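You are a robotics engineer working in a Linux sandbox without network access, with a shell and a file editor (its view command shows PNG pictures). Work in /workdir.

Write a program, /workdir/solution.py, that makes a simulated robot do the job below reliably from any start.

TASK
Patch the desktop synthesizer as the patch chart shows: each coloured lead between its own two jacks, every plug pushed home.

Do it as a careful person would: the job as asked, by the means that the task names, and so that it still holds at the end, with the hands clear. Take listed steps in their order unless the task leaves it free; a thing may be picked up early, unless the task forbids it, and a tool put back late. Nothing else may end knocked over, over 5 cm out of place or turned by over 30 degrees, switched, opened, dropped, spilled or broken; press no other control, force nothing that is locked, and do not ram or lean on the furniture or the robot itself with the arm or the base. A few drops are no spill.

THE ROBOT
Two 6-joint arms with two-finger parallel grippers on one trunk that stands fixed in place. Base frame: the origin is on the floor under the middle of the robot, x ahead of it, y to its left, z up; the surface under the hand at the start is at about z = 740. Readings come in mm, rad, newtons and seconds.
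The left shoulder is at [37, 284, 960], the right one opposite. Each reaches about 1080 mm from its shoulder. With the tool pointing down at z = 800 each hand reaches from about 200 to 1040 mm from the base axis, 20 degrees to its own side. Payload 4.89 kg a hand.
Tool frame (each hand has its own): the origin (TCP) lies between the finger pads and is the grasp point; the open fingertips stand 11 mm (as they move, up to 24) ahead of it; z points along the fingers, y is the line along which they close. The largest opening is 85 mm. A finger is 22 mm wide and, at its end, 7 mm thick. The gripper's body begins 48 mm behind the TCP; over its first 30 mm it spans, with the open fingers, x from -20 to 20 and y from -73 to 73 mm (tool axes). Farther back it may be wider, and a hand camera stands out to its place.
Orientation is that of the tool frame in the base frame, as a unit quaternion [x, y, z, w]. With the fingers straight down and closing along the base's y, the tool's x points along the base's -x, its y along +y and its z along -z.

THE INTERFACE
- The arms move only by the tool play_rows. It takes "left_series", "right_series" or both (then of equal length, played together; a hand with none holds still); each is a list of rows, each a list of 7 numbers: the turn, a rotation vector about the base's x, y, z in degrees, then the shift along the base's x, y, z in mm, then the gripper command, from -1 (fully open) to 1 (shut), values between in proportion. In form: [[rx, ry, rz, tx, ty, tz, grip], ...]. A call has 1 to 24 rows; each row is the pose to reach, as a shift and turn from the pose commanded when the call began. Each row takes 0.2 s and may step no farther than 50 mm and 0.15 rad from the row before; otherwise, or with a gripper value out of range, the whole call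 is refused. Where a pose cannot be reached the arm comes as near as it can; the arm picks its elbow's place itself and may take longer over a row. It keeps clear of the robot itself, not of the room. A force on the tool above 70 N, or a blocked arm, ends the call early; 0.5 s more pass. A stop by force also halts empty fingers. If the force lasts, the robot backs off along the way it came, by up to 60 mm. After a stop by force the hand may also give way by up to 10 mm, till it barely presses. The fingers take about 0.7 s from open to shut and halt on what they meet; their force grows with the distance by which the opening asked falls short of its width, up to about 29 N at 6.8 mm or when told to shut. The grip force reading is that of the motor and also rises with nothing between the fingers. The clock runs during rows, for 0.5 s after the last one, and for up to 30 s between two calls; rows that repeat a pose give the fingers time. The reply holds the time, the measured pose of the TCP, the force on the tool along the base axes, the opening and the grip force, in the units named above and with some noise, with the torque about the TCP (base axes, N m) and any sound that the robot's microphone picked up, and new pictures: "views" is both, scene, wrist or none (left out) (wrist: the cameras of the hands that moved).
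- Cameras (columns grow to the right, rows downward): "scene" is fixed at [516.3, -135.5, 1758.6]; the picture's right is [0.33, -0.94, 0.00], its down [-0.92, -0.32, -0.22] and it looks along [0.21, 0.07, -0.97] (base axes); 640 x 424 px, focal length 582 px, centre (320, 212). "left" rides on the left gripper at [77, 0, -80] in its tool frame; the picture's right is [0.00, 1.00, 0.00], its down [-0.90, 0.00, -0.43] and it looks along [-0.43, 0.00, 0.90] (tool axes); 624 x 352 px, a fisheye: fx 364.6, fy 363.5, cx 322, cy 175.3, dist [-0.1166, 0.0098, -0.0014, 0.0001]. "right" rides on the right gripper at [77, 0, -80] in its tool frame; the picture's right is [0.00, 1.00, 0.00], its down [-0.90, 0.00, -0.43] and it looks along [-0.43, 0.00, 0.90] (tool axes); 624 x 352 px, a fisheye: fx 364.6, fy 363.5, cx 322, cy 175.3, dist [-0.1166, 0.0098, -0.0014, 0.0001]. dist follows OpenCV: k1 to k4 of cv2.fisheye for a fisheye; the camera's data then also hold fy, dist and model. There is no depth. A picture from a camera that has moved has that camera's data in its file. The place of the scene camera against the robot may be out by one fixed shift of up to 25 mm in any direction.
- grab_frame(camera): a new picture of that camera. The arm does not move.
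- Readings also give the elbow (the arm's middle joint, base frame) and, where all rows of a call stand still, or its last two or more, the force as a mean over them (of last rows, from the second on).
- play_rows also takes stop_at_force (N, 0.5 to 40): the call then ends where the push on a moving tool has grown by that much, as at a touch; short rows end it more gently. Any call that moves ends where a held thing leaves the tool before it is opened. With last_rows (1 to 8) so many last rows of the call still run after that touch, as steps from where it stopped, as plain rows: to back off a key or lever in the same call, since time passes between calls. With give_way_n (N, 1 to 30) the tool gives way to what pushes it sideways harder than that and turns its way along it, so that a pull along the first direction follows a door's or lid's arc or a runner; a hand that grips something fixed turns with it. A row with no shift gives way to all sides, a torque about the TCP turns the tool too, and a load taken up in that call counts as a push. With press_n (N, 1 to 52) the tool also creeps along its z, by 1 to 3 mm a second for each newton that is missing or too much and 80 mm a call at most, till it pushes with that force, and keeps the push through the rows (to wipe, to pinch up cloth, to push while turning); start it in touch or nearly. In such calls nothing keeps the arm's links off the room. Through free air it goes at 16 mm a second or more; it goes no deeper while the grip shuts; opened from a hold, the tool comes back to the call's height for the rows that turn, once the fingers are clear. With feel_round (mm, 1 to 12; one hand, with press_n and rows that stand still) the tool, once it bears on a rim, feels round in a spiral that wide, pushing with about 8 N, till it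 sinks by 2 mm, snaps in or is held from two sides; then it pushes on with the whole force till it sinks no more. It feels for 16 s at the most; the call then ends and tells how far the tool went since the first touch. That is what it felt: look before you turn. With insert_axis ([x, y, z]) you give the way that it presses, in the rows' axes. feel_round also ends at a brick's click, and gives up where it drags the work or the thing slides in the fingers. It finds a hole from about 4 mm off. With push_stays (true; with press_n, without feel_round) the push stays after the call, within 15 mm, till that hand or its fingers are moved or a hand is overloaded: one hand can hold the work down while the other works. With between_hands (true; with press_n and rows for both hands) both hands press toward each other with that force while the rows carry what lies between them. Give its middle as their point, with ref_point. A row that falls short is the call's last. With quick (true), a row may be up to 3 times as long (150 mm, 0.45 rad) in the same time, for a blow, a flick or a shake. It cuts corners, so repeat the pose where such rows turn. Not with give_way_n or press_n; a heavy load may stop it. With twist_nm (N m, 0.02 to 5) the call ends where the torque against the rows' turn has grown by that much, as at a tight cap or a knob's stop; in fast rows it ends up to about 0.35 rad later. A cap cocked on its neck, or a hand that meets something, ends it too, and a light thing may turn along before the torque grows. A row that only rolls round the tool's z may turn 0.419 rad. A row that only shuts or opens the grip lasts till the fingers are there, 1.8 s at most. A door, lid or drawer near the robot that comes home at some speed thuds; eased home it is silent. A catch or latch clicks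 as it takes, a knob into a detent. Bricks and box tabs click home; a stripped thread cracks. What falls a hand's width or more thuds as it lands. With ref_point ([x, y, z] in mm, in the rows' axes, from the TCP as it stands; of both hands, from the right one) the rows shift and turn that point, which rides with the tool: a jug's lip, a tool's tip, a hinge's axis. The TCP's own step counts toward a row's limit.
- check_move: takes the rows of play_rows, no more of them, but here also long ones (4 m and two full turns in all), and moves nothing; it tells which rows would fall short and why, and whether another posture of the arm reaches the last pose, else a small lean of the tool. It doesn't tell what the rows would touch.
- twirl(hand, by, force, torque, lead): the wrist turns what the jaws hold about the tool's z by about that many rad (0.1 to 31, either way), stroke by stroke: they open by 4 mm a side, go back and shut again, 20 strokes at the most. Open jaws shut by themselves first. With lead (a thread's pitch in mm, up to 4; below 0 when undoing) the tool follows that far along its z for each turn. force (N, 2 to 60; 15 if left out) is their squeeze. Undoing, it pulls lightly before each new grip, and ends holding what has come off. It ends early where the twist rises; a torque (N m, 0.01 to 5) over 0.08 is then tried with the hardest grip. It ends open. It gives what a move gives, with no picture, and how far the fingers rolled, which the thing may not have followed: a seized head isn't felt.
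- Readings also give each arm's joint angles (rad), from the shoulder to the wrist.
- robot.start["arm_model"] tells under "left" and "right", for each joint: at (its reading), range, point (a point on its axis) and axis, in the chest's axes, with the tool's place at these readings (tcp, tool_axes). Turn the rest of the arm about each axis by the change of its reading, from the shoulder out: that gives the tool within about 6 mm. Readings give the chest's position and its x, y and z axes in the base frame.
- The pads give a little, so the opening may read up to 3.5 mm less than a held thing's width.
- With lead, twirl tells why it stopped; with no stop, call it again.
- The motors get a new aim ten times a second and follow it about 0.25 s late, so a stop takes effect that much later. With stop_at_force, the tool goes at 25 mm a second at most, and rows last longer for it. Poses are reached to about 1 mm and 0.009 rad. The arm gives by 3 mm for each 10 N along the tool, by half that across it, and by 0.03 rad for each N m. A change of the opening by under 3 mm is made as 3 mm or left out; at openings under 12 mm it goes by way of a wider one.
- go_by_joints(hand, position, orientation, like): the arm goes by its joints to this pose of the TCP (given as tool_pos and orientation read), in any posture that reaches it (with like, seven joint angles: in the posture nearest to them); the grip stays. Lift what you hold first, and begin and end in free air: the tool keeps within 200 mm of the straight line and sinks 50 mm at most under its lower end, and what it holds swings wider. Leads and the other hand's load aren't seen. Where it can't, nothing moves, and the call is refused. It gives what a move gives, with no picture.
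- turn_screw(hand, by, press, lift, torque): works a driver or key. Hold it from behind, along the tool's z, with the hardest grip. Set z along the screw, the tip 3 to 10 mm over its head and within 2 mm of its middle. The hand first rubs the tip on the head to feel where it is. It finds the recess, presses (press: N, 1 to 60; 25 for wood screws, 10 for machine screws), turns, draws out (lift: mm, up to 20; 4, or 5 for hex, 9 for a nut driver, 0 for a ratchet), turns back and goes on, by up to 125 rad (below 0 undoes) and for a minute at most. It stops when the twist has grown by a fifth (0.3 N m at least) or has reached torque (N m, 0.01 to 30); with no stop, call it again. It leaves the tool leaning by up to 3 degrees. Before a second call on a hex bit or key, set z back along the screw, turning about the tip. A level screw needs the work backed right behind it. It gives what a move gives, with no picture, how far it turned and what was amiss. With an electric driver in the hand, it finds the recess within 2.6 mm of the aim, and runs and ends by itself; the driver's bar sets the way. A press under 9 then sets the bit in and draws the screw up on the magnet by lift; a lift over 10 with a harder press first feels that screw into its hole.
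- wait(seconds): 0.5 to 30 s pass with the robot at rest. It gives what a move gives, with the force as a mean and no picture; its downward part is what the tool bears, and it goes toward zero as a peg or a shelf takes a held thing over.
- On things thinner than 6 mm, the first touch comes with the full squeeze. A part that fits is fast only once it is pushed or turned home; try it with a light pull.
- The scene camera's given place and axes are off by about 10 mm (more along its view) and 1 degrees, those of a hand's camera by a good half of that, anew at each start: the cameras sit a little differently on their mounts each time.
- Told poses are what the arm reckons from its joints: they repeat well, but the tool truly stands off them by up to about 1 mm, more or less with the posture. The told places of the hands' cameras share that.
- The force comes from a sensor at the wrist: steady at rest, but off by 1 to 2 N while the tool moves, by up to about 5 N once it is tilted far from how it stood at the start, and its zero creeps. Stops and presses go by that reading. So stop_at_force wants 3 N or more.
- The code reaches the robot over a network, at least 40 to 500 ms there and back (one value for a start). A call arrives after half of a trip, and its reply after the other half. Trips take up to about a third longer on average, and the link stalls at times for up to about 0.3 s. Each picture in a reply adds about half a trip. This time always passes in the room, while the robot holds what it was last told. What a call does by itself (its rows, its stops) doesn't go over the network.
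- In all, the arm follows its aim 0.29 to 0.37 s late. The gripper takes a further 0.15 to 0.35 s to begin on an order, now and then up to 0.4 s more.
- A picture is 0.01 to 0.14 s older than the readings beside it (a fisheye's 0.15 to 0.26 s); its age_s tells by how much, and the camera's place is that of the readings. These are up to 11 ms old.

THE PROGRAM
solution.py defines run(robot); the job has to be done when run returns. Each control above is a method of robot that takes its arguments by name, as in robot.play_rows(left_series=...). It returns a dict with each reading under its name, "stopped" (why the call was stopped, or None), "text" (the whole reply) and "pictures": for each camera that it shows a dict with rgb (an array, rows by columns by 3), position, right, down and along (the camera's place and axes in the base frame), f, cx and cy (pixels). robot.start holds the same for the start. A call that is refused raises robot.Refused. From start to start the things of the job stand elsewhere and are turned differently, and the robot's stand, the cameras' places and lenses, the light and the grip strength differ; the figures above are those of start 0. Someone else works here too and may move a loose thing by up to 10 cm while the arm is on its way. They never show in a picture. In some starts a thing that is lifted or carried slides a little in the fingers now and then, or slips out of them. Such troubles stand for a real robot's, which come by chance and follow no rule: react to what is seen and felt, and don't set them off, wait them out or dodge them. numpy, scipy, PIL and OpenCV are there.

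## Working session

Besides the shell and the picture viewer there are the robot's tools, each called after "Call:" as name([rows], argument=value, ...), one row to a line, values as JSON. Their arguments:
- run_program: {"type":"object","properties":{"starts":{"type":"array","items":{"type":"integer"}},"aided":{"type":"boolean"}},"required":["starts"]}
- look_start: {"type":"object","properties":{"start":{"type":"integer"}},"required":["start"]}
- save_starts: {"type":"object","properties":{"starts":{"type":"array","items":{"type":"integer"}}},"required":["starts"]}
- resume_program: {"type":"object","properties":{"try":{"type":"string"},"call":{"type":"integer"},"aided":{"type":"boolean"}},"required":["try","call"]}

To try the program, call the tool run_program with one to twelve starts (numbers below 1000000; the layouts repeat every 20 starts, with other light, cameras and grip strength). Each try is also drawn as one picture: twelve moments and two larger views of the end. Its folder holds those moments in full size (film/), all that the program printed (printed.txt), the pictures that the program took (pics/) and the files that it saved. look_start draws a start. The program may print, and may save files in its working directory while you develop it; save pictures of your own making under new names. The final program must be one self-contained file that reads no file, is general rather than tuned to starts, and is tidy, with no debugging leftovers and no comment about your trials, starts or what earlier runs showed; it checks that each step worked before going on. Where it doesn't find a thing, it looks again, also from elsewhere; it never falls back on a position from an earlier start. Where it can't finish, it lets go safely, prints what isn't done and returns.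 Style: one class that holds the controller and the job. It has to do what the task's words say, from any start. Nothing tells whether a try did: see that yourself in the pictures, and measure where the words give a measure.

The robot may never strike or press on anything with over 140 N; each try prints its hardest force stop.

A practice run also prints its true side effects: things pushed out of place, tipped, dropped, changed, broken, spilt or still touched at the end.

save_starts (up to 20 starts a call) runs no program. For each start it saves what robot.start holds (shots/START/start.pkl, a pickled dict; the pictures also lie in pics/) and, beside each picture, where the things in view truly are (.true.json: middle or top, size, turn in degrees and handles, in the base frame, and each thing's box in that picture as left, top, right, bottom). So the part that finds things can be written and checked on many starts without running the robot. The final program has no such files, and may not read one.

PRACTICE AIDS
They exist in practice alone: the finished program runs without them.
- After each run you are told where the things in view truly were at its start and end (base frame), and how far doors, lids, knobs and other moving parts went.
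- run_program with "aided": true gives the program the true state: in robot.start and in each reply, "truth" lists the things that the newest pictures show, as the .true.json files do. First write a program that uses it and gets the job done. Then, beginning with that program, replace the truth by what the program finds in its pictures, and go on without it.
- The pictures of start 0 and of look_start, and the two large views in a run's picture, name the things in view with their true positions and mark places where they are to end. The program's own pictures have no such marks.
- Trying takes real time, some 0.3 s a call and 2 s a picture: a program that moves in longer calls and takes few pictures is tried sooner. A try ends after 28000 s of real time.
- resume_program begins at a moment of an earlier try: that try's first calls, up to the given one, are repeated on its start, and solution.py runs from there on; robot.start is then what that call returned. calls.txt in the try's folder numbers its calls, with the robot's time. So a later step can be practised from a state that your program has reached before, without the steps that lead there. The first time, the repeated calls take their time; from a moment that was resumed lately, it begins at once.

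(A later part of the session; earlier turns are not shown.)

```bash
cd /workdir && sed -n 1,520p p1_job.py
```

```text
class Patcher:
    """Drives the two arms and does the job. A step that fails raises RuntimeError and is tried afresh."""

    def __init__(self, robot):
        self.robot = robot
        self.readings = dict(robot.start)
        chest, chest_axes = np.array(robot.start["chest position"]), np.array(robot.start["chest axes"]).T
        self.shoulder = {hand: chest + chest_axes @ [60, 420 * SIDE[hand], 0] for hand in HANDS}
        self.aim = {hand: self.pose(hand) for hand in HANDS}
        self.opening = dict.fromkeys(HANDS, WIDE)
        self.hold = dict.fromkeys(HANDS)
        self.mount = dict.fromkeys(HANDS, np.zeros(6))
        self.cast = dict.fromkeys(HANDS, np.ones(3, np.float32))
        self.synth = self.chart = None
        self.patch = {}
        self.plugged = set()
        self.lying = {colour: [] for colour in COLOURS}
        self.mistaken = {colour: [] for colour in COLOURS}
        self.laid = {colour: [] for colour in COLOURS}
        self.desk_views = []
        self.first_place = self.taken_from = self.anchor = None

    def note(self, *words):
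        pass

    # Readings and plain moves

    def pose(self, hand):
        return (np.array(self.readings[hand + "_tool_pos"], float),
                Rotation.from_quat(self.readings[hand + "_orientation"]).as_matrix())

    def force(self, hand):
        return np.array(self.readings.get(hand + "_mean force", self.readings[hand + "_contact_force"]), float)

    def send(self, series, **options):
        """One call of rows, given as a list of poses for each hand that moves; gives the reply's text."""
        for hand, poses in series.items():
            (tcp, axes), grip = self.aim[hand], 1 - 2 * self.opening[hand] / WIDE
            options[hand + "_series"] = [[*np.degrees(rotvec(a @ axes.T)).tolist(), *(p - tcp).tolist(), grip]
                                         for p, a in poses]
        try:
            self.readings = dict(self.robot.play_rows(**options))
        except self.robot.Refused as refusal:
            raise RuntimeError(f"a move was refused ({refusal})") from refusal
        if self.readings["stopped"] or any(length(self.pose(h)[0] - poses[-1][0]) > 20 for h, poses in series.items()):
            self.aim.update({hand: self.pose(hand) for hand in series})
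            raise RuntimeError(f"a move fell short ({self.readings['stopped']})")
        self.aim.update({hand: poses[-1] for hand, poses in series.items()})
        return self.readings["text"]

    def play(self, hand, poses, rest=0, picture=False, rows=24, **options):
        """Run the hand through poses, one a row and so many rows a call, and rest for some rows at the last."""
        poses = list(poses) + list(poses[-1:]) * rest
        heard = ""
        while poses:
            part, poses = poses[:rows], poses[rows:]
            heard += self.send({hand: part}, **options, **({"views": "wrist"} if picture and not poses else {}))
        return heard

    def glide(self, hand, goal, step=20, **options):
        """Move straight to a pose."""
        tcp, axes = self.aim[hand]
        spin = rotvec(goal[1] @ axes.T)
        count = int(max(1, np.ceil(length(goal[0] - tcp) / step), np.ceil(length(spin) / 0.12)))
        shares = np.arange(1, count + 1) / count
        return self.play(hand, [(tcp + (goal[0] - tcp) * k, from_rotvec(spin * k) @ axes) for k in shares], **options)

    def shift(self, hand, by, step=20, **options):
        return self.glide(hand, (self.aim[hand][0] + by, self.aim[hand][1]), step, **options)

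    def set_fingers(self, hand, opening):
        self.opening[hand] = opening
        self.play(hand, [self.aim[hand]], rest=3)

    # What stands in the way

    def room(self):
        """Boxes round everything that the hands must keep off."""
        panel, axes = self.synth[:3], turn("z", self.synth[3])
        chart = np.array([self.synth[0] + 110, self.synth[1], 0]) if self.chart is None else self.chart
        foot, leaning = chart_frame(chart)
        upright, spare = turn("z", chart[2]), 70 * (self.chart is None)
        return [box(TABLE * UP, np.eye(3), [0, -2000, -500], [2000, 2000, 0]),
                box(panel, axes, SYNTH_HALF * [-1, -1, -2], SYNTH_HALF * [1, 1, 0]),
                box(panel, axes, [44, -140, 0], [66, 140, 15]),
                box(foot, upright, [-10, -225 - spare, -54], [200, 225 + spare, 0]),
                box(foot, leaning, [0, -212 - spare, 0], [120, 212 + spare, 303]),
                box(foot, upright, [190, -2000, -54], [400, 2000, 1500]),
                box(foot, upright, [-600, DESK_HALF, -54], [200, 2000, 60]),
                box(foot, upright, [-600, -2000, -54], [200, -DESK_HALF, 60]),
                box(foot, upright, [-70, DESK_HALF + 60, 0], [200, 2000, 300])]

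    def standing_plugs(self, height=BODY + BOOT, jacks=None):
        mouths = jack_points(self.synth)
        return [box(mouths[jack], np.eye(3), [-5, -5, 0], [5, 5, height]) for jack in jacks or self.plugged]

    def arches(self):
        """Boxes round the space in which the cables of the seated plugs arch."""
        mouths, axes = jack_points(self.synth), turn("z", self.synth[3])
        heights = {jack: 80 * len(self.seated(colour)) for colour in self.patch for jack in self.seated(colour)}
        return [box(mouths[jack], axes, [-45, -55, 0], [height * 0.8, 55, height]) for jack, height in heights.items()]

    def margins(self, hand, poses, opening, boxes, hold=None):
        """For each pose: room left to the joints' limits, to the finger pads, and to the rest of hand and wrist."""
        tcp, axes = (np.array(part) for part in zip(*poses))
        angles, stretch, links = arm_posture(self.shoulder[hand], SIDE[hand], tcp, axes)
        joints = np.min([812 - stretch, stretch - 260, 168 - abs(angles[:, 3]), 66 - abs(angles[:, 2]),
                         85 - abs(angles[:, 1])], axis=0)
        pads, rest = hand_shape(opening)
        if hold is not None:
            pads = np.vstack([pads, [[*hold.shoulder + s * hold.pin, r] for s, r in ((PIN, 0), (0, 5), (-BODY, 5))]])
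        pads, rest = ((box_distance(boxes, tcp[:, None] + part[:, :3] @ axes.transpose(0, 2, 1)) - part[:, 3]).min(1)
                      for part in (pads, rest))
        return joints, pads, np.minimum(rest, box_distance(boxes, links).min(1) - 56)

    def route(self, hand, goal, over, back):
        """Closely spaced poses to a goal, by way of a detour over and back toward the shoulder."""
        tcp, axes = (np.array(part) for part in zip(self.aim[hand], goal))
        angles = arm_posture(self.shoulder[hand], SIDE[hand], tcp, axes)[0]
        t = np.linspace(0, 1, 81)
        along = ramp(t, 0.1, 0.9) if over else t
        places = tcp[0] + along[:, None] * (tcp[1] - tcp[0])
        places += (back * np.sin(np.pi * along))[:, None] * unit((self.shoulder[hand] - places) * LEVEL)
        if over:
            top = tcp[:, 2].max() + over
            places[:, 2] = np.interp(t, [0, 0.25, 0.75, 1], [tcp[0, 2], top, top, tcp[1, 2]])
        between = angles[0] + along[:, None] * (angles[1] - angles[0])
        return list(zip(places, turn("z", between[:, 0]) @ turn("YXZ", *between[:, 1:].T) @ TOOL_DOWN))

    def spare(self, hand, poses):
        """For each pose, room left to: the joints' limits, pads, rest of hand, arching cables, a held lead's length."""
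        opening, hold = max(self.opening[hand], self.readings[hand + "_opening"]), self.hold[hand]
        cables = np.minimum(*self.margins(hand, poses, opening, self.arches(), hold)[1:])
        slack = np.full(len(poses), SPAN)
        if hold is not None and self.anchor is not None:
            slack -= [length(tcp + axes @ (hold.shoulder - (BODY + BOOT) * hold.pin) - self.anchor) for tcp, axes in poses]
        return np.minimum([*self.margins(hand, poses, opening, self.room(), hold), cables, slack], 1000)

    def clear_part(self, hand, line):
        """As many of the first poses of a line as keep clear of all but the cables."""
        spare = np.delete(self.spare(hand, line), 3, 0)
        return line[:np.cumprod(np.all(spare >= np.minimum(spare[:, :1], 0) - 1, 0)).sum()]

    def gates(self, hand, pose):
        """For a pose among the cables: poses outside that lie straight back from it, along the fingers first."""
        tcp, axes = pose
        if self.spare(hand, [pose])[3, 0] >= 0:
            return []
        back = -axes[:, 2]
        lines = [self.clear_part(hand, [(tcp + by * unit(way), axes) for by in range(0, 300, 10)])
                 for way in (back, back + UP, back + 0.4 * axes[:, 1], back - 0.4 * axes[:, 1], UP)]
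        outside = [self.spare(hand, line)[3] >= 0 for line in lines]
        return [line[out.argmax()] for line, out in zip(lines, outside) if out.any()] or lines[-1][:11][-1:]

    def rise(self, hand, force):
        """Lift the hand above the cables, as far as it can go."""
        tcp, axes = self.aim[hand]
        heights = np.arange(0, max(self.synth[2] + 250 - tcp[2], 1), 10)
        self.play(hand, self.clear_part(hand, [(tcp + height * UP, axes) for height in heights])[1:], stop_at_force=force)

    def withdraw(self, hand):
        """Draw the hand out from among the cables; where one has caught on it, go back and try another way."""
        start = self.aim[hand]
        gates = self.gates(hand, start)
        for gate in gates:
            try:
                self.glide(hand, gate, 10, stop_at_force=5)
                if self.hold[hand] is None:
                    self.rise(hand, 5)
                return
            except RuntimeError:
                self.note("caught", self.aim[hand][0] - start[0], self.force(hand))
                self.glide(hand, start, 10)
        if gates:
            self.rise(hand, 20)

    def plan_route(self, hand, goal):
        """The path with the smallest detour that keeps clear."""
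        best = (-np.inf, None, None)
        for over, back in sorted(product((0, 1, 50, 110, 190), (0, 70, -70, 150)), key=lambda d: 2 * d[0] + abs(d[1])):
            path = self.route(hand, goal, over, back)
            spare = self.spare(hand, path[::2])
            ends = np.minimum(spare[:, 0], spare[:, -1]) - 1
            lack = np.minimum(spare.min(1) - np.minimum(ends, [0, 25, 25, 0, 0]), 0) @ [1, 1, 1, 0.3, 1]
            passable = np.all((spare.min(1) >= np.minimum(ends, [-4, 0, 0, 0, 0]))[:3])
            if passable and (lack > best[0] + 2 or lack == 0):
                best = (lack, path, (over, back))
            if lack == 0:
                break
        if best[1] is None:
            raise RuntimeError(f"the {hand} hand has no free way")
        if best[0] < -3 or self.hold[hand] is not None: self.note("    route", best[0], best[2])
        return best[1]

    def travel(self, hand, goal, step=45, **options):
        """Go to a pose through free air, among the cables only straight in and out, and with a lead only gently."""
        self.withdraw(hand)
        gate = (self.gates(hand, goal) + [goal])[0]
        tcp, axes = (np.array(part) for part in zip(*self.plan_route(hand, gate)))
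        spins = rotvec(axes[1:] @ axes[:-1].transpose(0, 2, 1))
        cost = np.cumsum(np.maximum(length(np.diff(tcp, axis=0)) / step, length(spins) / 0.135))
        marks = np.interp(np.linspace(0, cost[-1], int(cost[-1]) + 2)[1:], np.append(0, cost), np.arange(len(tcp)))
        index = np.minimum(marks.astype(int), len(spins) - 1)
        rows = [(tcp[i] + share * (tcp[i + 1] - tcp[i]), from_rotvec(share * spins[i]) @ axes[i])
                for i, share in zip(index, marks - index)]
        if self.hold[hand] is not None:
            self.play(hand, rows, rows=6, stop_at_force=8)
        elif gate is goal:
            return self.play(hand, rows, **options)
        else:
            self.play(hand, rows)
        self.glide(hand, goal, 15, **options)

    def park(self, hand):
        place = self.shoulder[hand] * [0, 1, 0] + [450, 50 * SIDE[hand], TABLE + 330]
        if length(self.aim[hand][0] - place) > 5:
            self.travel(hand, (place, TOOL_DOWN))

    def take_over(self, hand):
        """Get the other hand out of this one's way."""
        self.park(OTHER[hand])

    # Looking

    def view(self, hand, distance):
        """The hand camera's newest picture, with the place of its own fingers in it."""
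        told = make_view(self.readings["pictures"][hand])
        view = remounted(told, self.mount[hand])
        view.told, view.cast, view.scale = told, self.cast[hand], view.focal[0] / distance
        tcp, axes = self.pose(hand)
        half = self.readings[hand + "_opening"] / 2
        tip = hand_shape(2 * half)[0][0, 2]
        view.fingers = np.zeros(view.rgb.shape[:2], np.uint8)
        for side in (-1, 1):
            finger = [(x, side * (half + y), tip - z) for x in (-12, 12) for y, z in ((0, -1), (8, -1), (14, 8), (0, 40), (16, 40))]
            link = [(x, side * (half + y), z) for x in (-18, 18) for y, z in ((3, -16), (25, -16), (-half, -45), (45, -55))]
            for part in (finger, link):
                outline = project(view, tcp + np.array(part) @ axes.T).astype(np.int32)
                cv2.fillConvexPoly(view.fingers, cv2.convexHull(outline), 1)
        return view

    def look(self, hand, target, distance, direction, yaw=0):
        """Take a picture of a target from as near to a direction and distance as the arm and the room allow."""
        self.take_over(hand)
        self.withdraw(hand)
        self.opening[hand] = WIDE
        direction = unit(direction)
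        ways = np.vstack([direction, sphere(160)])
        ways = ways[(ways @ direction > 0.7) & (ways[:, 2] > 0.25)]
        choices = list(product(ways, (1, 1.2, 1.5), (0, -35, 35, -70, 70)))
        eyes = np.array([target + way * distance * far for way, far, _ in choices])
        poses = [gaze(eye, target, yaw + swing) for eye, (_, _, swing) in zip(eyes, choices)]
        joints, pads, rest = self.margins(hand, poses, WIDE, self.room() + self.arches())
        lines = target + np.linspace(0.08, 1, 24)[:, None] * (eyes - target)[:, None]
        blocked = box_distance(self.room()[1:], lines).min(1) < 7
        cost = np.array([np.degrees(np.arccos(min(way @ direction, 1))) + 50 * (far - 1) + 0.12 * abs(swing)
                         for way, far, swing in choices]) + 40 * blocked
        cost[(joints < 5) | (np.minimum(pads, rest) < 18)] = np.inf
        if not np.isfinite(cost.min()):
            raise RuntimeError(f"the {hand} hand can't look at {target.round()}")
        self.travel(hand, poses[cost.argmin()], rest=2, picture=True)
        return self.view(hand, length(eyes[cost.argmin()] - target))

    def sight(self, view, colour):
        like = paleness(view) if colour == "white" else likeness(view, colour)
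        like[view.fingers > 0] = np.nan
        if colour == "white":
            edge = np.concatenate([np.linspace(a, b, 9) for a, b in (([-1, -1], [-1, 1]), ([1, -1], [1, 1]))])
            rim = np.array([[*(SYNTH_HALF[:2] * xy), z] for xy in edge for z in (-50, 0)])
            outline = project(view, self.synth[:3] + rim @ turn("z", self.synth[3]).T).astype(np.int32)
            cv2.fillConvexPoly(like, cv2.convexHull(outline), np.nan)
        return view, like

    def jack_field(self):
        return jack_points(self.synth).mean(0)

    def locate_synth(self):
        """Find the synthesizer in the first pictures, or else from other places."""
        around = np.array([720.0, 0.0, TABLE + 2 * SYNTH_HALF[2]])
        pictures = list(self.robot.start["pictures"].values())
        for hand, x in product(HANDS, (520, 640)):
            support, synth = max((find_synth(make_view(p), around, (300, 500)) for p in pictures), key=lambda s: s[0])
            if support >= 8:
                return synth
            self.glide(hand, (np.array([x, 200 * SIDE[hand], TABLE + 380]), TOOL_DOWN), 45, rest=2, picture=True)
            pictures = [self.readings["pictures"][hand]]
        raise RuntimeError("the synthesizer wasn't found")

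    def look_at_synth(self, hand):
        """Look down on the jacks, and follow the synthesizer if it isn't where it was thought to be."""
        free = [jack for jack in range(len(JACKS)) if jack not in self.plugged]
        for distance, direction in ((260, [-0.25, 0, 1]), (300, [-0.8, 0, 0.8]), (420, [-0.25, 0, 1])):
            view = self.look(hand, self.jack_field(), distance, direction, self.synth[3])
            found = find_synth(view, self.synth[:3], (200, 300))[1]
            options = [(pose, *jack_sightings(view, pose, 12)) for pose in (self.synth, found) if pose is not None]
            pose, index, pixels = max(options, key=lambda o: np.isin(o[1], free).sum() + 1.5 * (o[0] is self.synth))
            if np.isin(index, free).sum() >= 0.7 * len(free) - 1:
                self.note("relocated", self.synth, follow_synth(view, pose, index, pixels), len(index))
                self.synth = follow_synth(view, pose, index, pixels)
                return view
        raise RuntimeError("the jacks aren't to be seen")

    def calibrate_camera(self, hand):
        for distance in (200, 230, 260):
            views = [self.look_at_synth(hand)]
            side, axes = SIDE[hand], turn("z", self.synth[3])
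            for direction, yaw in (([-0.4, 0.5 * side, 0.8], -55 * side), ([-0.85, -0.1 * side, 0.5], 0),
                                   ([-0.3, -0.5 * side, 0.8], 10 * side)):
                views.append(self.look(hand, self.jack_field(), distance, axes @ direction, self.synth[3] + yaw))
            mount, synth, good = calibrate([view.told for view in views], self.synth)
            self.note("calibrated", hand, mount, synth, good)
            if good:
                self.mount[hand], self.synth = mount, synth
                self.cast[hand] = colour_cast([remounted(view.told, mount) for view in views], synth)
                return
        raise RuntimeError(f"the {hand} camera couldn't be calibrated")

    def study_chart(self, hand):
        for height, sideways in ((150, 0), (190, 0.25), (110, -0.25)):
            target = self.synth[:3] + [230, 0, height]
            found = read_chart(self.look(hand, target, 340, [-0.95, sideways, 0.3]), self.synth)
            if found:
                self.chart, self.patch = found
                self.note("chart", *found)
                return

    # Finding plugs

    def floor_under(self, point):
        return self.synth[2] if wall_distance(self.synth, point) < 0 else TABLE

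    def seated(self, colour):
        return [jack for jack in self.patch[colour] if jack in self.plugged]

    def is_loose_plug(self, plug):
        """Whether a fit is borne out by two views at least, and is neither a seated plug nor inside something."""
        boxes = self.room() + self.standing_plugs(60)
        return plug.score > 0.6 and np.sum(plug.scores > 0.5) >= 2 and box_distance(boxes, plug.middle) > 2

    def loose_plugs(self, views, colour, around, reach):
        """The plugs of a colour that the views show outside the jacks, the plainest first."""
        sights = [self.sight(view, colour) for view in views]
        boxes = self.room() + self.standing_plugs(60)
        spots = thick_spots(sights, around, reach, lambda points: box_distance(boxes, points) > 3.5)
        fits = [orient_plug(sights, spot, self.floor_under(spot)) for spot in spots[:6]]
        for fit in fits:
            doubted = any(length(fit.middle - spot) < 25 for spot in self.mistaken[colour])
            fit.credit = (fit.score + fit.scores.mean()) / 2 - 0.15 * doubted
        plugs = []
        for plug in sorted(fits, key=lambda fit: -fit.credit):
            self.note("  candidate", colour, plug)
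            plain = plug.credit > min(0.7, credit(plugs) - 0.12)
            if plain and self.is_loose_plug(plug) and all(length(plug.middle - other.middle) > 11 for other in plugs):
                plugs.append(plug)
        return plugs[:2 - len(self.seated(colour))]

    def nearer_hand(self, point):
        return "left" if point[1] > self.synth[1] else "right"

    def beside_synth(self, hand):
        return np.array([self.synth[0] - 50, self.synth[1] + 280 * SIDE[hand], TABLE])

    def overview(self, target):
        hand = self.nearer_hand(target)
        side = SIDE[hand]
        views = [self.look(hand, target, 330, direction) for direction in
                 ([-0.55, -0.1 * side, 0.8], [-0.1, -0.3 * side, 1], [-0.3, 0.45 * side, 0.85])]
        self.desk_views += views
        return views

    def search(self, colour):
        """Look for a lead's loose plugs: where they are expected, then all over the desk."""
        places = [self.beside_synth(hand) for hand in HANDS] + [self.jack_field() - [60, 0, 0]]
        if self.lying[colour]:
            expected = np.mean([plug.middle for plug in self.lying[colour]], axis=0)
            places = [expected] + sorted(places, key=lambda place: length(place - expected))
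        plugs = []
        for place in places:
            plugs = max(plugs, self.loose_plugs(self.overview(place), colour, place, (230, 260)), key=credit)
            if credit(plugs) > 0.66:
                break
        self.lying[colour] = plugs
        return plugs

    def examine(self, hand, colour, plug):
        """Look closely at a plug from two sides, and from others while one of the views is poor."""
        above = unit(UP - 0.99 * plug.pin * plug.pin[2] + [-0.3, 0, 0])
        across = unit(np.cross(plug.pin, above))

        def look_from(side, along=0.0):
            return self.look(hand, plug.middle, 190, above + 0.8 * side * across + 0.3 * UP + along * plug.pin)

        def fitted(views):
            sights = [self.sight(view, colour) for view in views]
            fits = [fit_plug(sights, plug.middle + BODY / 2 * pin, pin, self.floor_under(plug.middle))
                    for pin in (plug.pin, -plug.pin)]
            self.note("  both ways", *fits)
            return max(fits, key=lambda fit: fit.score)

        views = [look_from(-1), look_from(1)]
        closer = fitted(views)
        if closer.score < 0.7:
            near = self.loose_plugs(views, colour, plug.middle, (130, 130))
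            plug = closer = min(near, key=lambda other: length(other.middle - plug.middle), default=closer)
        for along in (0.7, -0.7):
            if closer.scores.min() < 0.76:
                poor = closer.scores.argmin()
                others = [look_from(2 * poor - 1, along) if i == poor else view for i, view in enumerate(views)]
                closer, views = max((closer, views), (fitted(others), others), key=lambda fit: fit[0].scores.min())
        self.note("examined", colour, closer)
        if not self.is_loose_plug(closer):
            self.mistaken[colour].append(plug.middle)
            raise RuntimeError(f"the {colour} plug isn't where it was seen")
        return closer, views

    # Taking a plug

    def grasp_pose(self, grasp, plug):
        side = unit(grasp.side - plug.pin * (grasp.side @ plug.pin))
        return tool_pose(grasp.hold, plug.shoulder, plug.pin, side)

    def plan_grasp(self, hand, plug, slants, liked, opening=NARROW):
        """The best grasp with one of these slants that the arm and the room allow, or None.

        With a tight opening the hand may lean away from a wall, one finger brushing the floor.
        """
        tight = opening == TIGHT
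        level = unit(np.cross(UP, -plug.pin) + [0, 1e-6, 0])
        rolls = np.arange(-180, 180, 7.5 if tight else 12) if tight or abs(plug.pin[2]) > 0.05 else (0,)
        grasps = [SimpleNamespace(hand=hand, slant=slant, depth=depth, hold=hold_on_plug(slant, depth), opening=opening,
                                  side=from_rotvec(np.radians(roll) * plug.pin) @ level)
                  for slant, depth, roll in product(slants, (5, 3.5, 2.5) if tight else (8, 6.5, 5, 4), rolls)]
        poses = [self.grasp_pose(grasp, plug) for grasp in grasps]
        boxes = self.room() + self.standing_plugs()
        joints, pads, rest = self.margins(hand, poses, opening, boxes)
        ways = [unit(UP - axes[:, 2]) for _, axes in poses]
        before = self.margins(hand, [(tcp + 40 * way, axes) for (tcp, axes), way in zip(poses, ways)], opening, boxes)
        joints, rest = np.minimum(joints, before[0]), np.minimum(rest, before[2])
        cost = np.array([0.03 * abs(grasp.slant - liked) ** 1.6 + 3 * max(5 - grasp.depth, 0) - 0.3 * grasp.depth
                         + 6 * abs(grasp.side[2]) + 2 * axes[2, 2] for grasp, (_, axes) in zip(grasps, poses)])
        cost -= 0.3 * np.minimum(rest, 12) + 0.05 * np.minimum(joints, 30)
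        cost[(joints < 0) | (pads < (-1 if tight else 0.4)) | (rest < -2 * tight) | (before[1] < 5)] = np.inf
        best = cost.argmin()
        grasps[best].cost, grasps[best].way = cost[best], ways[best]
        return grasps[best] if np.isfinite(cost[best]) else None

    def slants_for(self, hand, jack, slants=SLANTS_TO_PLUG):
        """The slants with which a hand can push a plug into a jack."""
        return [slant for slant in slants if self.plan_insertion(hand, jack, hold_on_plug(slant, 5)) is not None]

    def choose_grasp(self, hands, plug, jack):
        """A grasp that serves to push the plug into the jack, else one that can at least move it, else None."""
        grasps = []
        for hand in hands:
            slants = self.slants_for(hand, jack)
            direct = self.plan_grasp(hand, plug, slants, 50) if slants else None
            grasp = (direct or self.plan_grasp(hand, plug, SLANTS_TO_MOVE, 10)
                     or self.plan_grasp(hand, plug, SLANTS_TO_MOVE, 10, TIGHT))
            if grasp:
                grasp.direct = direct is not None
                grasp.cost += 25 * (not grasp.direct) + 2 * (hand != self.nearer_hand(plug.middle))
                grasps.append(grasp)
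        return min(grasps, key=lambda grasp: grasp.cost, default=None)

    def take(self, grasp, colour, plug, views):
        """Grasp a plug after a last look from right above it, and lift it a little."""
        hand = grasp.hand
        self.note("grasp", grasp)
        self.take_over(hand)
        self.withdraw(hand)
        self.opening[hand] = grasp.opening
        tcp, axes = self.grasp_pose(grasp, plug)
        self.travel(hand, (tcp + 40 * grasp.way, axes), rest=2, picture=True)
        if views:
            sights = [self.sight(view, colour) for view in views + [self.view(hand, 170)]]
            final = fit_plug(sights, plug.shoulder, plug.pin, self.floor_under(plug.middle))
            self.note("last look", colour, final)
            telling = np.isfinite(sample(sights[-1][1], project(sights[-1][0], plug.middle), np.nan))
            if (telling and final.scores[-1] < 0.22) or length(final.middle - plug.middle) > 6:
                raise RuntimeError(f"the {colour} plug has moved")
            plug = final if final.score > plug.score - 0.05 else plug
        tcp, axes = self.grasp_pose(grasp, plug)
        tcp = tcp + max(0.9 - self.margins(hand, [(tcp, axes)], SHUT, self.room())[1][0], 0) * UP
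        self.glide(hand, (tcp + 12 * grasp.way, axes), 15, rest=1)
        unloaded = self.force(hand)
        self.glide(hand, (tcp, axes), 6, rest=2)
        self.note("down", self.pose(hand)[0] - tcp, self.force(hand) - unloaded)
        if length(self.force(hand) - unloaded) > 10:
            self.set_fingers(hand, 55)  # rolls aside what a finger has come down on
            raise RuntimeError(f"the fingers met something beside the {colour} plug")
        self.set_fingers(hand, SHUT)
        tcp, axes = self.pose(hand)
        pin = unit(plug.pin @ axes * [1, 0, 1])
        self.hold[hand] = SimpleNamespace(shoulder=(plug.middle - tcp) @ axes * [1, 0, 1] + BODY / 2 * pin, pin=pin,
                                          taken_at=self.aim[hand])
        self.note("closed", self.readings[hand + "_opening"], self.hold[hand], grasp.hold)
        if not self.grips_plug(hand):
            self.let_go(hand)
            raise RuntimeError(f"the fingers didn't close on the {colour} plug alone")
        self.shift(hand, 30 * UP, 10, stop_at_force=20)

    def grips_plug(self, hand):
        return abs(self.readings[hand + "_opening"] - 2 * PLUG_RADIUS) < 1.8

    def let_go(self, hand):
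        """Open the fingers a little and draw the hand back."""
        self.set_fingers(hand, NARROW)
        self.hold[hand] = None
        self.shift(hand, 25 * unit(0.2 * UP - self.aim[hand][1][:, 2]), 10)
        self.withdraw(hand)

    # Laying a plug down

    def takeable(self, middles, jack, boxes):
        """For plugs that lie at these points, in each of twelve headings: how well they could be taken to the jack."""
        ratings = [np.zeros((len(middles), 12))]
        for hand in HANDS:
            slants = self.slants_for(hand, jack)
```

```bash
cd /workdir && sed -n 520,989p p1_job.py
```

```text
            slants = self.slants_for(hand, jack)
            fits = []
            for slant in (slants[0], min(slants)) if slants else ():
                poses = [tool_pose(hold_on_plug(slant, 5), BODY / 2 * pin, pin, np.cross(UP, -pin)) for pin in circle(12)]
                joints, _, rest = self.margins(hand, [(at + tcp, axes) for at in middles for tcp, axes in poses], NARROW, boxes)
                fits.append(((joints > 5) & (rest > 3)).reshape(-1, 12))
            ratings += [np.maximum(fits[0], 0.7 * fits[1])] if fits else []
        # A plug that is let go is turned by its cable, so the neighbouring headings count, too.
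        rating = np.max(ratings, axis=0)
        return sum(share * np.roll(rating, k - 2, 1) for k, share in enumerate((0.12, 0.24, 0.28, 0.24, 0.12)))

    def free_place(self, hand, colour, near, jack, half, carry):
        """An open place near a plug's pose, within the lead's reach of a jack, where a plug can be taken well.

        half is the half width of the patch wanted; carry(place) gives the poses by which the hand gets it there.
        """
        axes, mouths = turn("z", self.synth[3]), jack_points(self.synth)
        middles = plane_points(self.synth[:3], axes, 300, 420, 15).reshape(-1, 3)
        wall = wall_distance(self.synth, middles)
        middles[:, 2] = np.where(wall < 0, self.synth[2], TABLE)
        taken = self.plugged | ({jack} - {None})

        def bare(half):
            patches = middles[:, None] + plane_points(np.zeros(3), axes, half, half, half / 5).reshape(-1, 3)
            desk = np.max([sample(open_desk(view, colour), project(view, patches)) for view in self.desk_views], axis=0)
            desk *= wall_distance(self.synth, patches) > 5
            desk *= (patches - chart_frame(self.chart)[0]) @ turn("z", self.chart[2])[:, 0] > 15 - DESK_DEPTH
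            panel = (wall_distance(self.synth, patches) < -5) & ((patches - self.synth[:3]) @ axes[:, 0] < 35)
            for other in taken:
                panel &= length(patches - mouths[other]) > 30
            return np.where(wall < 0, panel.mean(1) * (colour != "white"), desk.mean(1))

        def nearness(points, within):
            return ramp(length(middles[:, None] - np.reshape(points, (-1, 3))), within, 0).sum(1)

        patch = bare(half)
        beyond = np.zeros(len(middles)) if jack is None else length((middles - mouths[jack]) * LEVEL) - TETHER
        cost = 300 * (1 - patch) + 0.1 * length(middles - near.middle) + 0.7 * np.maximum(beyond, 0)
        cost += (wall > 0) * (100 * (1 - bare(2 * half)) + 0.5 * np.maximum(30 + 2 * half - wall, 0))
        cost += 0.3 * np.maximum(30 - box_distance(self.arches(), middles + 60 * UP), 0)
        cost += 40 * nearness(self.laid[colour], 60) + 100 * nearness(
            [plug.middle for plug in sum(self.lying.values(), []) if length(plug.middle - near.middle) > 15], 50)
        best = np.argsort(np.where(patch > 0.6, cost, np.inf))[:min(250, np.sum(patch > 0.6))]
        target = self.next_jack(colour, near, jack)
        rating = self.takeable(middles[best] + PLUG_RADIUS * UP, target, self.room() + self.standing_plugs(50, taken))
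        cost = cost[best, None] + 80 * (1 - rating) + circle(12) @ ([5, 0, 0] - 10 * near.pin)
        boxes = self.room() + self.standing_plugs(70, taken)
        for i, k in zip(*np.unravel_index(np.argsort(cost, axis=None), cost.shape)):
            pin = circle(12)[k]
            place = plug_at(middles[best[i]] + PLUG_RADIUS * UP + BODY / 2 * pin, pin)
            joints, _, rest = self.margins(hand, carry(place), NARROW, boxes)
            if joints.min() > 8 and rest.min() > 2:
                self.note("place", place.middle, k * 30, "bare", patch[best[i]], "rating", rating[i, k], "beyond", beyond[best[i]])
                self.laid[colour].append(place.middle)
                return place
        raise RuntimeError(f"there is no free place for the {colour} plug")

    def lay_down(self, hand, colour, near):
        """Put the held plug down where it can be taken afresh."""
        def carry(place):
            return [tool_pose(self.hold[hand], place.shoulder, place.pin, np.cross(UP, -place.pin))]

        place = self.free_place(hand, colour, near, next(iter(self.seated(colour)), None), 25, carry)
        tcp, axes = carry(place)[0]
        tcp = tcp + max(2 - self.margins(hand, [(tcp, axes)], SHUT, self.room())[1][0], 1) * UP
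        self.travel(hand, (tcp + 30 * UP, axes), 25)
        self.glide(hand, (tcp, axes), 8)
        self.lying[colour] = [place]
        self.let_go(hand)

    def put_back(self, hand):
        """Put the held plug down where it was taken."""
        tcp, axes = self.hold[hand].taken_at
        self.travel(hand, (tcp + 30 * UP, axes), 25)
        self.glide(hand, (tcp + UP, axes), 8)
        self.let_go(hand)

    def hanging_pose(self, hand, point, facing):
        """The pose that lets the far end of the held lead hang down to a point."""
        ahead = unit((facing - self.shoulder[hand]) * LEVEL)
        return tool_pose(self.hold[hand], point + HANG * UP - 25 * ahead, -UP, np.cross(UP, ahead))

    def lay_out(self, hand, colour, far_end, jack):
        """Lift the whole lead, and lay its far plug where it will stay while the held one goes to the jack."""
        clear = self.synth[2] + (140 if self.plugged else 80)

        def carry(place):
            foot = place.middle - PLUG_RADIUS * UP
            steps = ((15, clear - foot[2]), (15, -12), (-45, -50), (-135, -140))
            return [self.hanging_pose(hand, foot + along * place.pin + height * UP, foot) for along, height in steps]

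        place = self.free_place(hand, colour, far_end, jack, 40, carry)
        above, *laying = carry(place)
        self.travel(hand, self.hanging_pose(hand, far_end.middle * LEVEL + clear * UP, place.middle), 30)
        self.glide(hand, above, 25, rest=6)
        for pose in laying:
            self.glide(hand, pose, 12)
        self.lying[colour] = [place]

    # Leads that lie under the synthesizer

    def draw_out(self, hand, plug, plugs):
        """Pull the held plug along its own line till no part of the lead can be under the synthesizer."""
        behind = np.arange(BODY, LOOP, 5)
        under = [behind[(wall_distance(self.synth, end.middle - behind[:, None] * end.pin) < 5) & (end.middle[2] < TABLE + 9)]
                 for end in plugs]
        far = min(1.4 * (LOOP - np.concatenate(under).min(initial=LOOP)), 220)
        tcp, axes = self.aim[hand]
        path = [(tcp - 15 * UP + by * unit(plug.pin * LEVEL), axes) for by in np.arange(0, far, 5)]
        if len(path) < 2:
            return False
        clear = np.min(self.margins(hand, path, SHUT, self.room(), self.hold[hand]), axis=0) > 0
        self.note("draw", far, clear.sum())
        self.play(hand, path[:max(np.cumprod(clear).sum(), 1)], stop_at_force=6)
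        return True

    def free_from_foot(self, colour, plugs):
        """Where a lead lies looped round a foot, tip the synthesizer with both hands and set it down beside it."""
        axes = turn("z", self.synth[3])
        feet = self.synth[:3] + FEET @ axes.T
        folded = len(plugs) == 2 and plugs[0].pin @ plugs[1].pin > 0.9 and length(plugs[0].middle - plugs[1].middle) < 60
        if not folded or loop_distance(plugs, feet).min() > 20:
            return False
        ends = np.array([plug.middle + s * plug.pin for plug in sum(self.lying.values(), []) for s in (-BODY, BODY)])
        back = self.synth[:3] + SYNTH_HALF * [[1, -1, -1], [1, 1, -1]] @ axes.T
        shifts = [by for by in (circle(24) * np.arange(20, 46, 5)[:, None, None]).reshape(-1, 3)
                  if wall_distance(self.synth, ends - by).min() > 6 and box_distance(self.room()[3:], back + by).min() > 12
                  and length((self.synth[:3] + by - self.first_place) * LEVEL) < 47]
        if not shifts:
            raise RuntimeError(f"there is no room to free the {colour} lead")
        by = max(shifts, key=lambda by: min(loop_distance(plugs, feet + by).min(), 42) - 0.05 * length(by)
                 + 0.1 * min(wall_distance(self.synth, ends - by).min(), 60))
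        self.note("free from foot", loop_distance(plugs, feet), by, loop_distance(plugs, feet + by))
        self.move_synth(by, np.sign(FEET[loop_distance(plugs, feet).argmin(), 0]))
        return True

    def move_synth(self, by, end):
        """Squeeze the synthesizer's cheeks toward its front (end -1) or back (1), lift that end and slide it."""
        axes = turn("z", self.synth[3])
        inward = {hand: -SIDE[hand] * axes[:, 1] for hand in HANDS}
        for hand in HANDS:
            self.park(hand)
        for hand in HANDS:
            self.opening[hand] = SHUT
            z, y = unit(inward[hand] - UP), SIDE[hand] * axes[:, 0]
            tool = np.array([np.cross(y, z), y, z]).T
            touch = self.synth[:3] + axes @ [30 * end, 0, -15] - (SYNTH_HALF[1] + 6) * inward[hand]
            tcp = touch - tool @ [-FINGER_HALF, 0, FINGER_TIP]
            self.travel(hand, (tcp + 60 * UP - 20 * inward[hand], tool))
            self.glide(hand, (tcp, tool), 15, rest=2)
        unloaded = {hand: self.force(hand) for hand in HANDS}

        def move(together=0.0, squeeze=0.0, rows=2):
            self.send({hand: [(tcp + min(k / rows, 1) * (together + squeeze * inward[hand]), tool) for k in range(1, rows + 3)]
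                       for hand, (tcp, tool) in self.aim.items()})
            return min((unloaded[hand] - self.force(hand)) @ inward[hand] for hand in HANDS)

        if not any(move(squeeze=step) > 22 for step in [6] + [2] * 8):
            raise RuntimeError("the hands got no hold on the synthesizer")
        move(16 * UP, rows=4)
        move(by, rows=8)
        move(-15 * UP, rows=8)
        move(squeeze=-20, rows=4)
        move(80 * UP, rows=4)
        self.synth = self.synth + [*by, 0]
        self.look_at_synth("right")

    # Plugging in

    def plan_insertion(self, hand, jack, hold):
        """The best yaw of the hand for pushing a held plug into a jack, or None."""
        yaws = self.synth[3] + np.arange(-100, 101, 10)
        mouth = jack_points(self.synth)[jack]
        home, above = ([tool_pose(hold, mouth + height * UP, -UP, turn("z", yaw)[:, 1]) for yaw in yaws] for height in (0, 45))
        joints, _, rest = self.margins(hand, home, NARROW, self.room() + self.standing_plugs())
        joints = np.minimum(joints, self.margins(hand, above, NARROW, self.room())[0])
        cables = self.margins(hand, home, NARROW, self.standing_plugs(80))[2]
        cost = 0.1 * abs(yaws - self.synth[3]) - 0.4 * np.minimum(cables, 10) - 0.1 * np.minimum(joints, 25)
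        cost[(joints < 0) | (rest < -1)] = np.inf
        return yaws[cost.argmin()] if np.isfinite(cost.min()) else None

    def register(self, view, jack):
        """Where a jack is, by the rings that a close view shows."""
        index, pixels = jack_sightings(view, self.synth, 10, 0.75)
        mouths = jack_points(self.synth)
        near = length(mouths[index] - mouths[jack]) < 100
        index, pixels = index[near], pixels[near]
        if len(index) == 0:
            raise RuntimeError("the jacks aren't where they were")

        def misfit(x):
            return np.concatenate([(project(view, mouths[index] + x) - pixels).ravel(), x * [0.2, 0.2, 0.5]])

        fit = least_squares(misfit, np.zeros(3), loss="soft_l1", f_scale=0.5)
        self.note("registered", index, fit.x, fit.fun)
        return mouths[jack] + fit.x

    def approach(self, hand, colour, jack):
        """Bring the held plug above a jack; gives the site: the jack's mouth, the hand's heading and its idle force."""
        hold = self.hold[hand]
        yaw = self.plan_insertion(hand, jack, hold)
        if yaw is None:
            raise RuntimeError(f"the {hand} hand can't bring the {colour} plug to its jack")
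        self.note("insert", colour, JACKS[jack], "yaw", yaw)
        site = SimpleNamespace(hand=hand, hold=hold, axes=turn("z", yaw), mouth=jack_points(self.synth)[jack])
        steep = hold_on_plug(max(np.degrees(np.arcsin(hold.pin[2])), 39), 5)
        self.travel(hand, tool_pose(steep, site.mouth + (PIN + 32) * UP, -UP, site.axes[:, 1]), 30, rest=2, picture=True)
        view = self.view(hand, 150)
        hold.shoulder[1] = finger_offset(view, *self.pose(hand))
        site.mouth = self.register(view, jack)
        self.glide(hand, pin_pose(site, -14), 10, rest=2)
        site.unloaded = self.force(hand)
        site.mouth += (self.aim[hand][0] - self.pose(hand)[0]) * LEVEL
        return site

    def press(self, site, goal, offset=(0, 0)):
        """Aim the pin's tip at a depth; tells the depth reached, the force, and whether the plug snapped in."""
        heard = self.glide(site.hand, pin_pose(site, goal, offset), 4, rest=2)
        tcp, axes = self.pose(site.hand)
        tip = tcp + axes @ (site.hold.shoulder + PIN * site.hold.pin)
        self.note("  press", np.array([*offset, 0.0]), goal, "tip", [0, 0, tip[2] - site.mouth[2]], "force", (self.force(site.hand) - site.unloaded) @ site.axes, "snap" in heard)
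        return site.mouth[2] - tip[2], self.force(site.hand) - site.unloaded, "snap" in heard

    def feel_panel(self, site):
        """Learn how far the pin stands out of the fingers by touching the panel on both sides of the hole."""
        if not self.grips_plug(site.hand) or self.press(site, -4)[1][2] > 3:
            return False
        depths = []
        for offset in ((0, -4.5), (0, 4.5)):
            self.glide(site.hand, pin_pose(site, -4, offset), 5)
            depths.append(self.press(site, 4, offset)[0])
            self.glide(site.hand, pin_pose(site, -4, offset), 5)
        site.hold.shoulder -= max(depths) * site.hold.pin
        self.note("  felt", depths)
        return True

    def rake(self, site, reach):
        """Stroke the pin outward from the jack on all sides, just above the panel, to push cables away."""
        boxes = self.room() + self.standing_plugs()
        self.glide(site.hand, pin_pose(site, -1), 4)
        for way in circle(6) @ turn("z", 2 * reach):
            line = [pin_pose(site, -1, by * way[:2]) for by in range(0, reach + 1, 5)]
            spare = np.array(self.margins(site.hand, line, 2 * PLUG_RADIUS, boxes))
            line = line[:np.cumprod(np.all(spare >= np.minimum(spare[:, :1], 3) - 1, 0)).sum()]
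            self.note("  rake", way, 5 * len(line) - 5)
            self.play(site.hand, line + line[::-1], stop_at_force=6)

    def find_hole(self, site):
        """Peck round the jack till the pin sinks in; gives the depth at which the panel was last felt, or None."""
        rim = 0
        for offset in PECKS:
            self.glide(site.hand, pin_pose(site, rim - 3, offset), 4)
            depth = self.press(site, rim + 7, offset)[0]
            if depth > rim + 3:
                site.mouth += site.axes[:, :2] @ offset
                return rim
            rim = depth
            self.glide(site.hand, pin_pose(site, rim - 3, offset), 6)
            if rim > 3.5:
                break
        return None

    def push(self, site, rim):
        """Press on by stages, giving way to the side; tells the depth reached and whether the plug is home.

        Under a hard push the plug slides in the fingers: then the depth counts only after a leap through the catch.
        """
        depth = rim
        for goal in rim + np.array([7.5, 11, 14.5, 20.5, 23, 25.5, 28, 30.5]):
            for _ in range(3):
                before = depth
                depth, force, snapped = self.press(site, goal)
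                if snapped:
                    self.note("seat")
                    depth, force, _ = self.press(site, goal)
                    return depth, depth > PIN - 0.8 and (force[2] < 15.5 or depth - before > 3.3)
                if length(force[:2]) < 1.2:
                    break
                site.mouth += np.clip(force * LEVEL / 2.5, -1.5, 1.5)
            if force[2] > 13 and not 5.5 < depth - rim < 11.3:
                break
        return depth, False

    def regrip(self, site, depth):
        """Let the plug straighten in its hole, and take it again with the fingertips well behind its shoulder."""
        self.glide(site.hand, pin_pose(site, depth), 6)
        self.set_fingers(site.hand, LOOSE)
        site.hold.shoulder += (3.5 - (site.hold.shoulder - [FINGER_HALF, 0, FINGER_TIP]) @ site.hold.pin) * site.hold.pin
        self.glide(site.hand, pin_pose(site, depth), 4)
        self.set_fingers(site.hand, SHUT)

    def insert(self, hand, colour, jack):
        """Push the held plug home. Where it stops short, as on a cable, pull it out, rake round the jack and retry."""
        site = self.approach(hand, colour, jack)
        for reach in (0, 30, 45, 45):
            if not self.feel_panel(site):
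                break
            if reach:
                self.rake(site, reach)
            rim = self.find_hole(site)
            if rim is None:
                break
            depth, home = self.push(site, rim)
            self.note("  pushed", depth, home)
            if home:
                self.press(site, depth + 13)
                self.note("seat")
                self.glide(hand, pin_pose(site, depth + 1), 6, rest=1)
                self.plugged.add(jack)
                return self.let_go(hand)
            if depth < rim + 5.5:
                break
            self.regrip(site, depth)
            self.glide(hand, pin_pose(site, -12), 4, rest=2)
        self.shift(hand, 40 * UP, 8)
        raise RuntimeError(f"the {colour} plug didn't go home in its jack")

    # The job

    def next_jack(self, colour, plug, besides=None):
        """Of a lead's free jacks, the one in the far row, else the nearer one."""
        free = [jack for jack in self.patch[colour] if jack not in self.plugged and jack != besides]
        return min(free, key=lambda jack: (JACKS[jack][1], length(jack_points(self.synth)[jack] - plug.middle)))

    def dragged(self, plug, jack):
        """Where a plug will lie once the lead's other end has been taken to the jack."""
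        mouth = jack_points(self.synth)[jack]
        away = (plug.middle - mouth) * LEVEL
        return plug_at(plug.shoulder - max(length(away) - TETHER, 0) * unit(away), plug.pin)

    def pick(self, colour, plugs):
        """The loose plug that is best to take, as seen closely, with its grasp and the views; None if none can be."""
        jack = self.next_jack(colour, plugs[0])
        options = [(plug, self.choose_grasp(HANDS, plug, jack)) for plug in plugs]
        for plug, grasp in sorted(options, key=lambda o: o[1].cost - 30 * o[0].score if o[1] else np.inf):
            hand = grasp.hand if grasp else self.nearer_hand(plug.middle)
            plug, views = self.examine(hand, colour, plug)
            grasp, other = (self.choose_grasp([which], plug, jack) for which in (hand, OTHER[hand]))
            if other and (not grasp or other.direct > grasp.direct):
                plug, views = self.examine(other.hand, colour, plug)
                grasp = self.choose_grasp([other.hand], plug, jack)
            if grasp:
                return plug, grasp, views
        return None

    def unplug(self, colour):
        """Pull a lead's seated plug out again, from above, to get at its other end; gives the hand and the jack."""
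        jack = self.seated(colour)[0]
        plug = plug_at(jack_points(self.synth)[jack], -UP)
        self.plugged.remove(jack)
        try:
            slants = {hand: self.slants_for(hand, jack, range(40, 91, 10)) for hand in HANDS}
            grasps = [self.plan_grasp(hand, plug, slants[hand], 80) for hand in HANDS if slants[hand]]
            grasp = min(filter(None, grasps), key=lambda grasp: grasp.cost, default=None)
            if not grasp:
                raise RuntimeError(f"neither {colour} plug can be grasped")
            self.take(grasp, colour, plug, [])
        finally:
            if not any(self.hold.values()):
                self.plugged.add(jack)
        return grasp.hand, jack

    def advance(self, colour):
        """Take the next step with a lead: free it, move one of its plugs to a better place, or seat one."""
        self.desk_views = []
        self.anchor = next((jack_points(self.synth)[jack] + (BODY + BOOT) * UP for jack in self.seated(colour)), None)
        plugs = self.search(colour)
        if self.free_from_foot(colour, plugs):
            return
        picked = self.pick(colour, plugs) if plugs else None
        if picked:
            plug, grasp, views = picked
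            hand, jack = grasp.hand, self.next_jack(colour, plug)
            others = [other for other in plugs if length(other.middle - plug.middle) > 11][-1:]
            self.taken_from = plug
            self.take(grasp, colour, plug, views)
            if not grasp.direct:
                self.lay_down(hand, colour, plug)
                self.lying[colour] += others
                return
            self.lying[colour] = [self.dragged(other, jack) for other in others]
            if not self.seated(colour):
                drawn = self.draw_out(hand, plug, [plug] + others)
                if drawn or not others or wall_distance(self.synth, self.lying[colour][0].middle) < 60:
                    self.lay_out(hand, colour, (others + [plug])[0], jack)
        elif self.seated(colour):
            self.taken_from = plug_at(self.beside_synth(self.nearer_hand(jack_points(self.synth)[self.seated(colour)[0]])), -UP)
            hand, jack = self.unplug(colour)
            self.anchor = None
            self.lay_out(hand, colour, (plugs + [self.taken_from])[0], jack)
        else:
            raise RuntimeError(f"no {colour} plug can be {'grasped' if plugs else 'found'}")
        self.insert(hand, colour, jack)

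    def recover(self, colour):
        """After a failed step: lay down what a hand still holds, get clear, and make sure of the synthesizer."""
        for hand in HANDS:
            if self.hold[hand] is not None and self.readings[hand + "_opening"] > 2:
                if not self.attempt(self.lay_down, hand, colour, self.taken_from) and self.hold[hand] is not None:
                    self.attempt(self.put_back, hand)
            self.hold[hand] = None
            if self.opening[hand] == SHUT:
                self.set_fingers(hand, NARROW)
            self.withdraw(hand)
            if self.pose(hand)[0][2] < self.synth[2] + 60:
                self.shift(hand, 50 * UP, 15)
        self.look_at_synth(self.nearer_hand(self.synth[:3] * [1, -1, 1]))

    def inspect(self):
        """Look into the jacks from three sides, and forget every plug whose jack is seen bare."""
        hand = "left" if self.synth[1] > 0 else "right"
        self.attempt(self.look_at_synth, hand)
        axes = turn("z", self.synth[3])
        views = [self.look(hand, self.jack_field(), 260, axes @ [-0.7, y, 0.65], self.synth[3]) for y in (-0.5, 0, 0.5)]
        bare = np.concatenate([jack_sightings(view, self.synth, 4, 0.78)[0] for view in views])
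        self.note("inspected", sorted(self.plugged), np.bincount(bare, minlength=14))
        self.plugged -= {jack for jack in self.plugged if np.sum(bare == jack) >= 2}

    def survey(self):
        self.synth = self.locate_synth()
        for hand in HANDS:
            self.calibrate_camera(hand)
            if self.chart is None:
                self.study_chart(hand)
        if self.chart is None:
            raise RuntimeError("the chart couldn't be read")
        self.first_place = self.synth[:3]
        for place in map(self.beside_synth, HANDS[::-1]):
            views = self.overview(place)
            for colour in COLOURS:
                self.lying[colour] = max(self.lying[colour], self.loose_plugs(views, colour, place, (230, 260)), key=credit)
        self.note("surveyed", {colour: [plug.middle.round() for plug in plugs] for colour, plugs in self.lying.items()})

    def order(self):
        """Leads whose jacks lie far from their own side go first: they need the bare panel to lay a plug on."""
        def far_across(colour):
            side = SIDE[self.nearer_hand(self.lying[colour][0].middle)] if self.lying[colour] else 0
            return SYNTH_HALF[1] - max(side * JACK_AT[self.patch[colour], 1]) > TETHER - 80

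        return sorted(COLOURS, key=lambda colour: not far_across(colour))

    def attempt(self, step, *arguments):
        try:
            step(*arguments)
        except Exception as trouble:
            print(f"Trouble: {trouble}.")
            return False
        return True

    def unfinished(self):
        return [colour for colour in COLOURS if not self.patch or len(self.seated(colour)) < 2]

    def work(self):
        if self.attempt(self.survey) or self.attempt(self.survey):
            order = self.order()
            for _ in range(3):
                for colour, _ in product(order, range(8)):
                    if colour in self.unfinished() and not self.attempt(self.advance, colour):
                        self.attempt(self.recover, colour)
                self.attempt(self.inspect)
                if not self.unfinished():
                    break
            for hand in HANDS:
                self.attempt(self.park, hand)
        left = self.unfinished()
        print(f"Not done: the lead in {', '.join(left)} isn't patched." if left else "All leads are patched.")


def run(robot):
    Patcher(robot).work()
```

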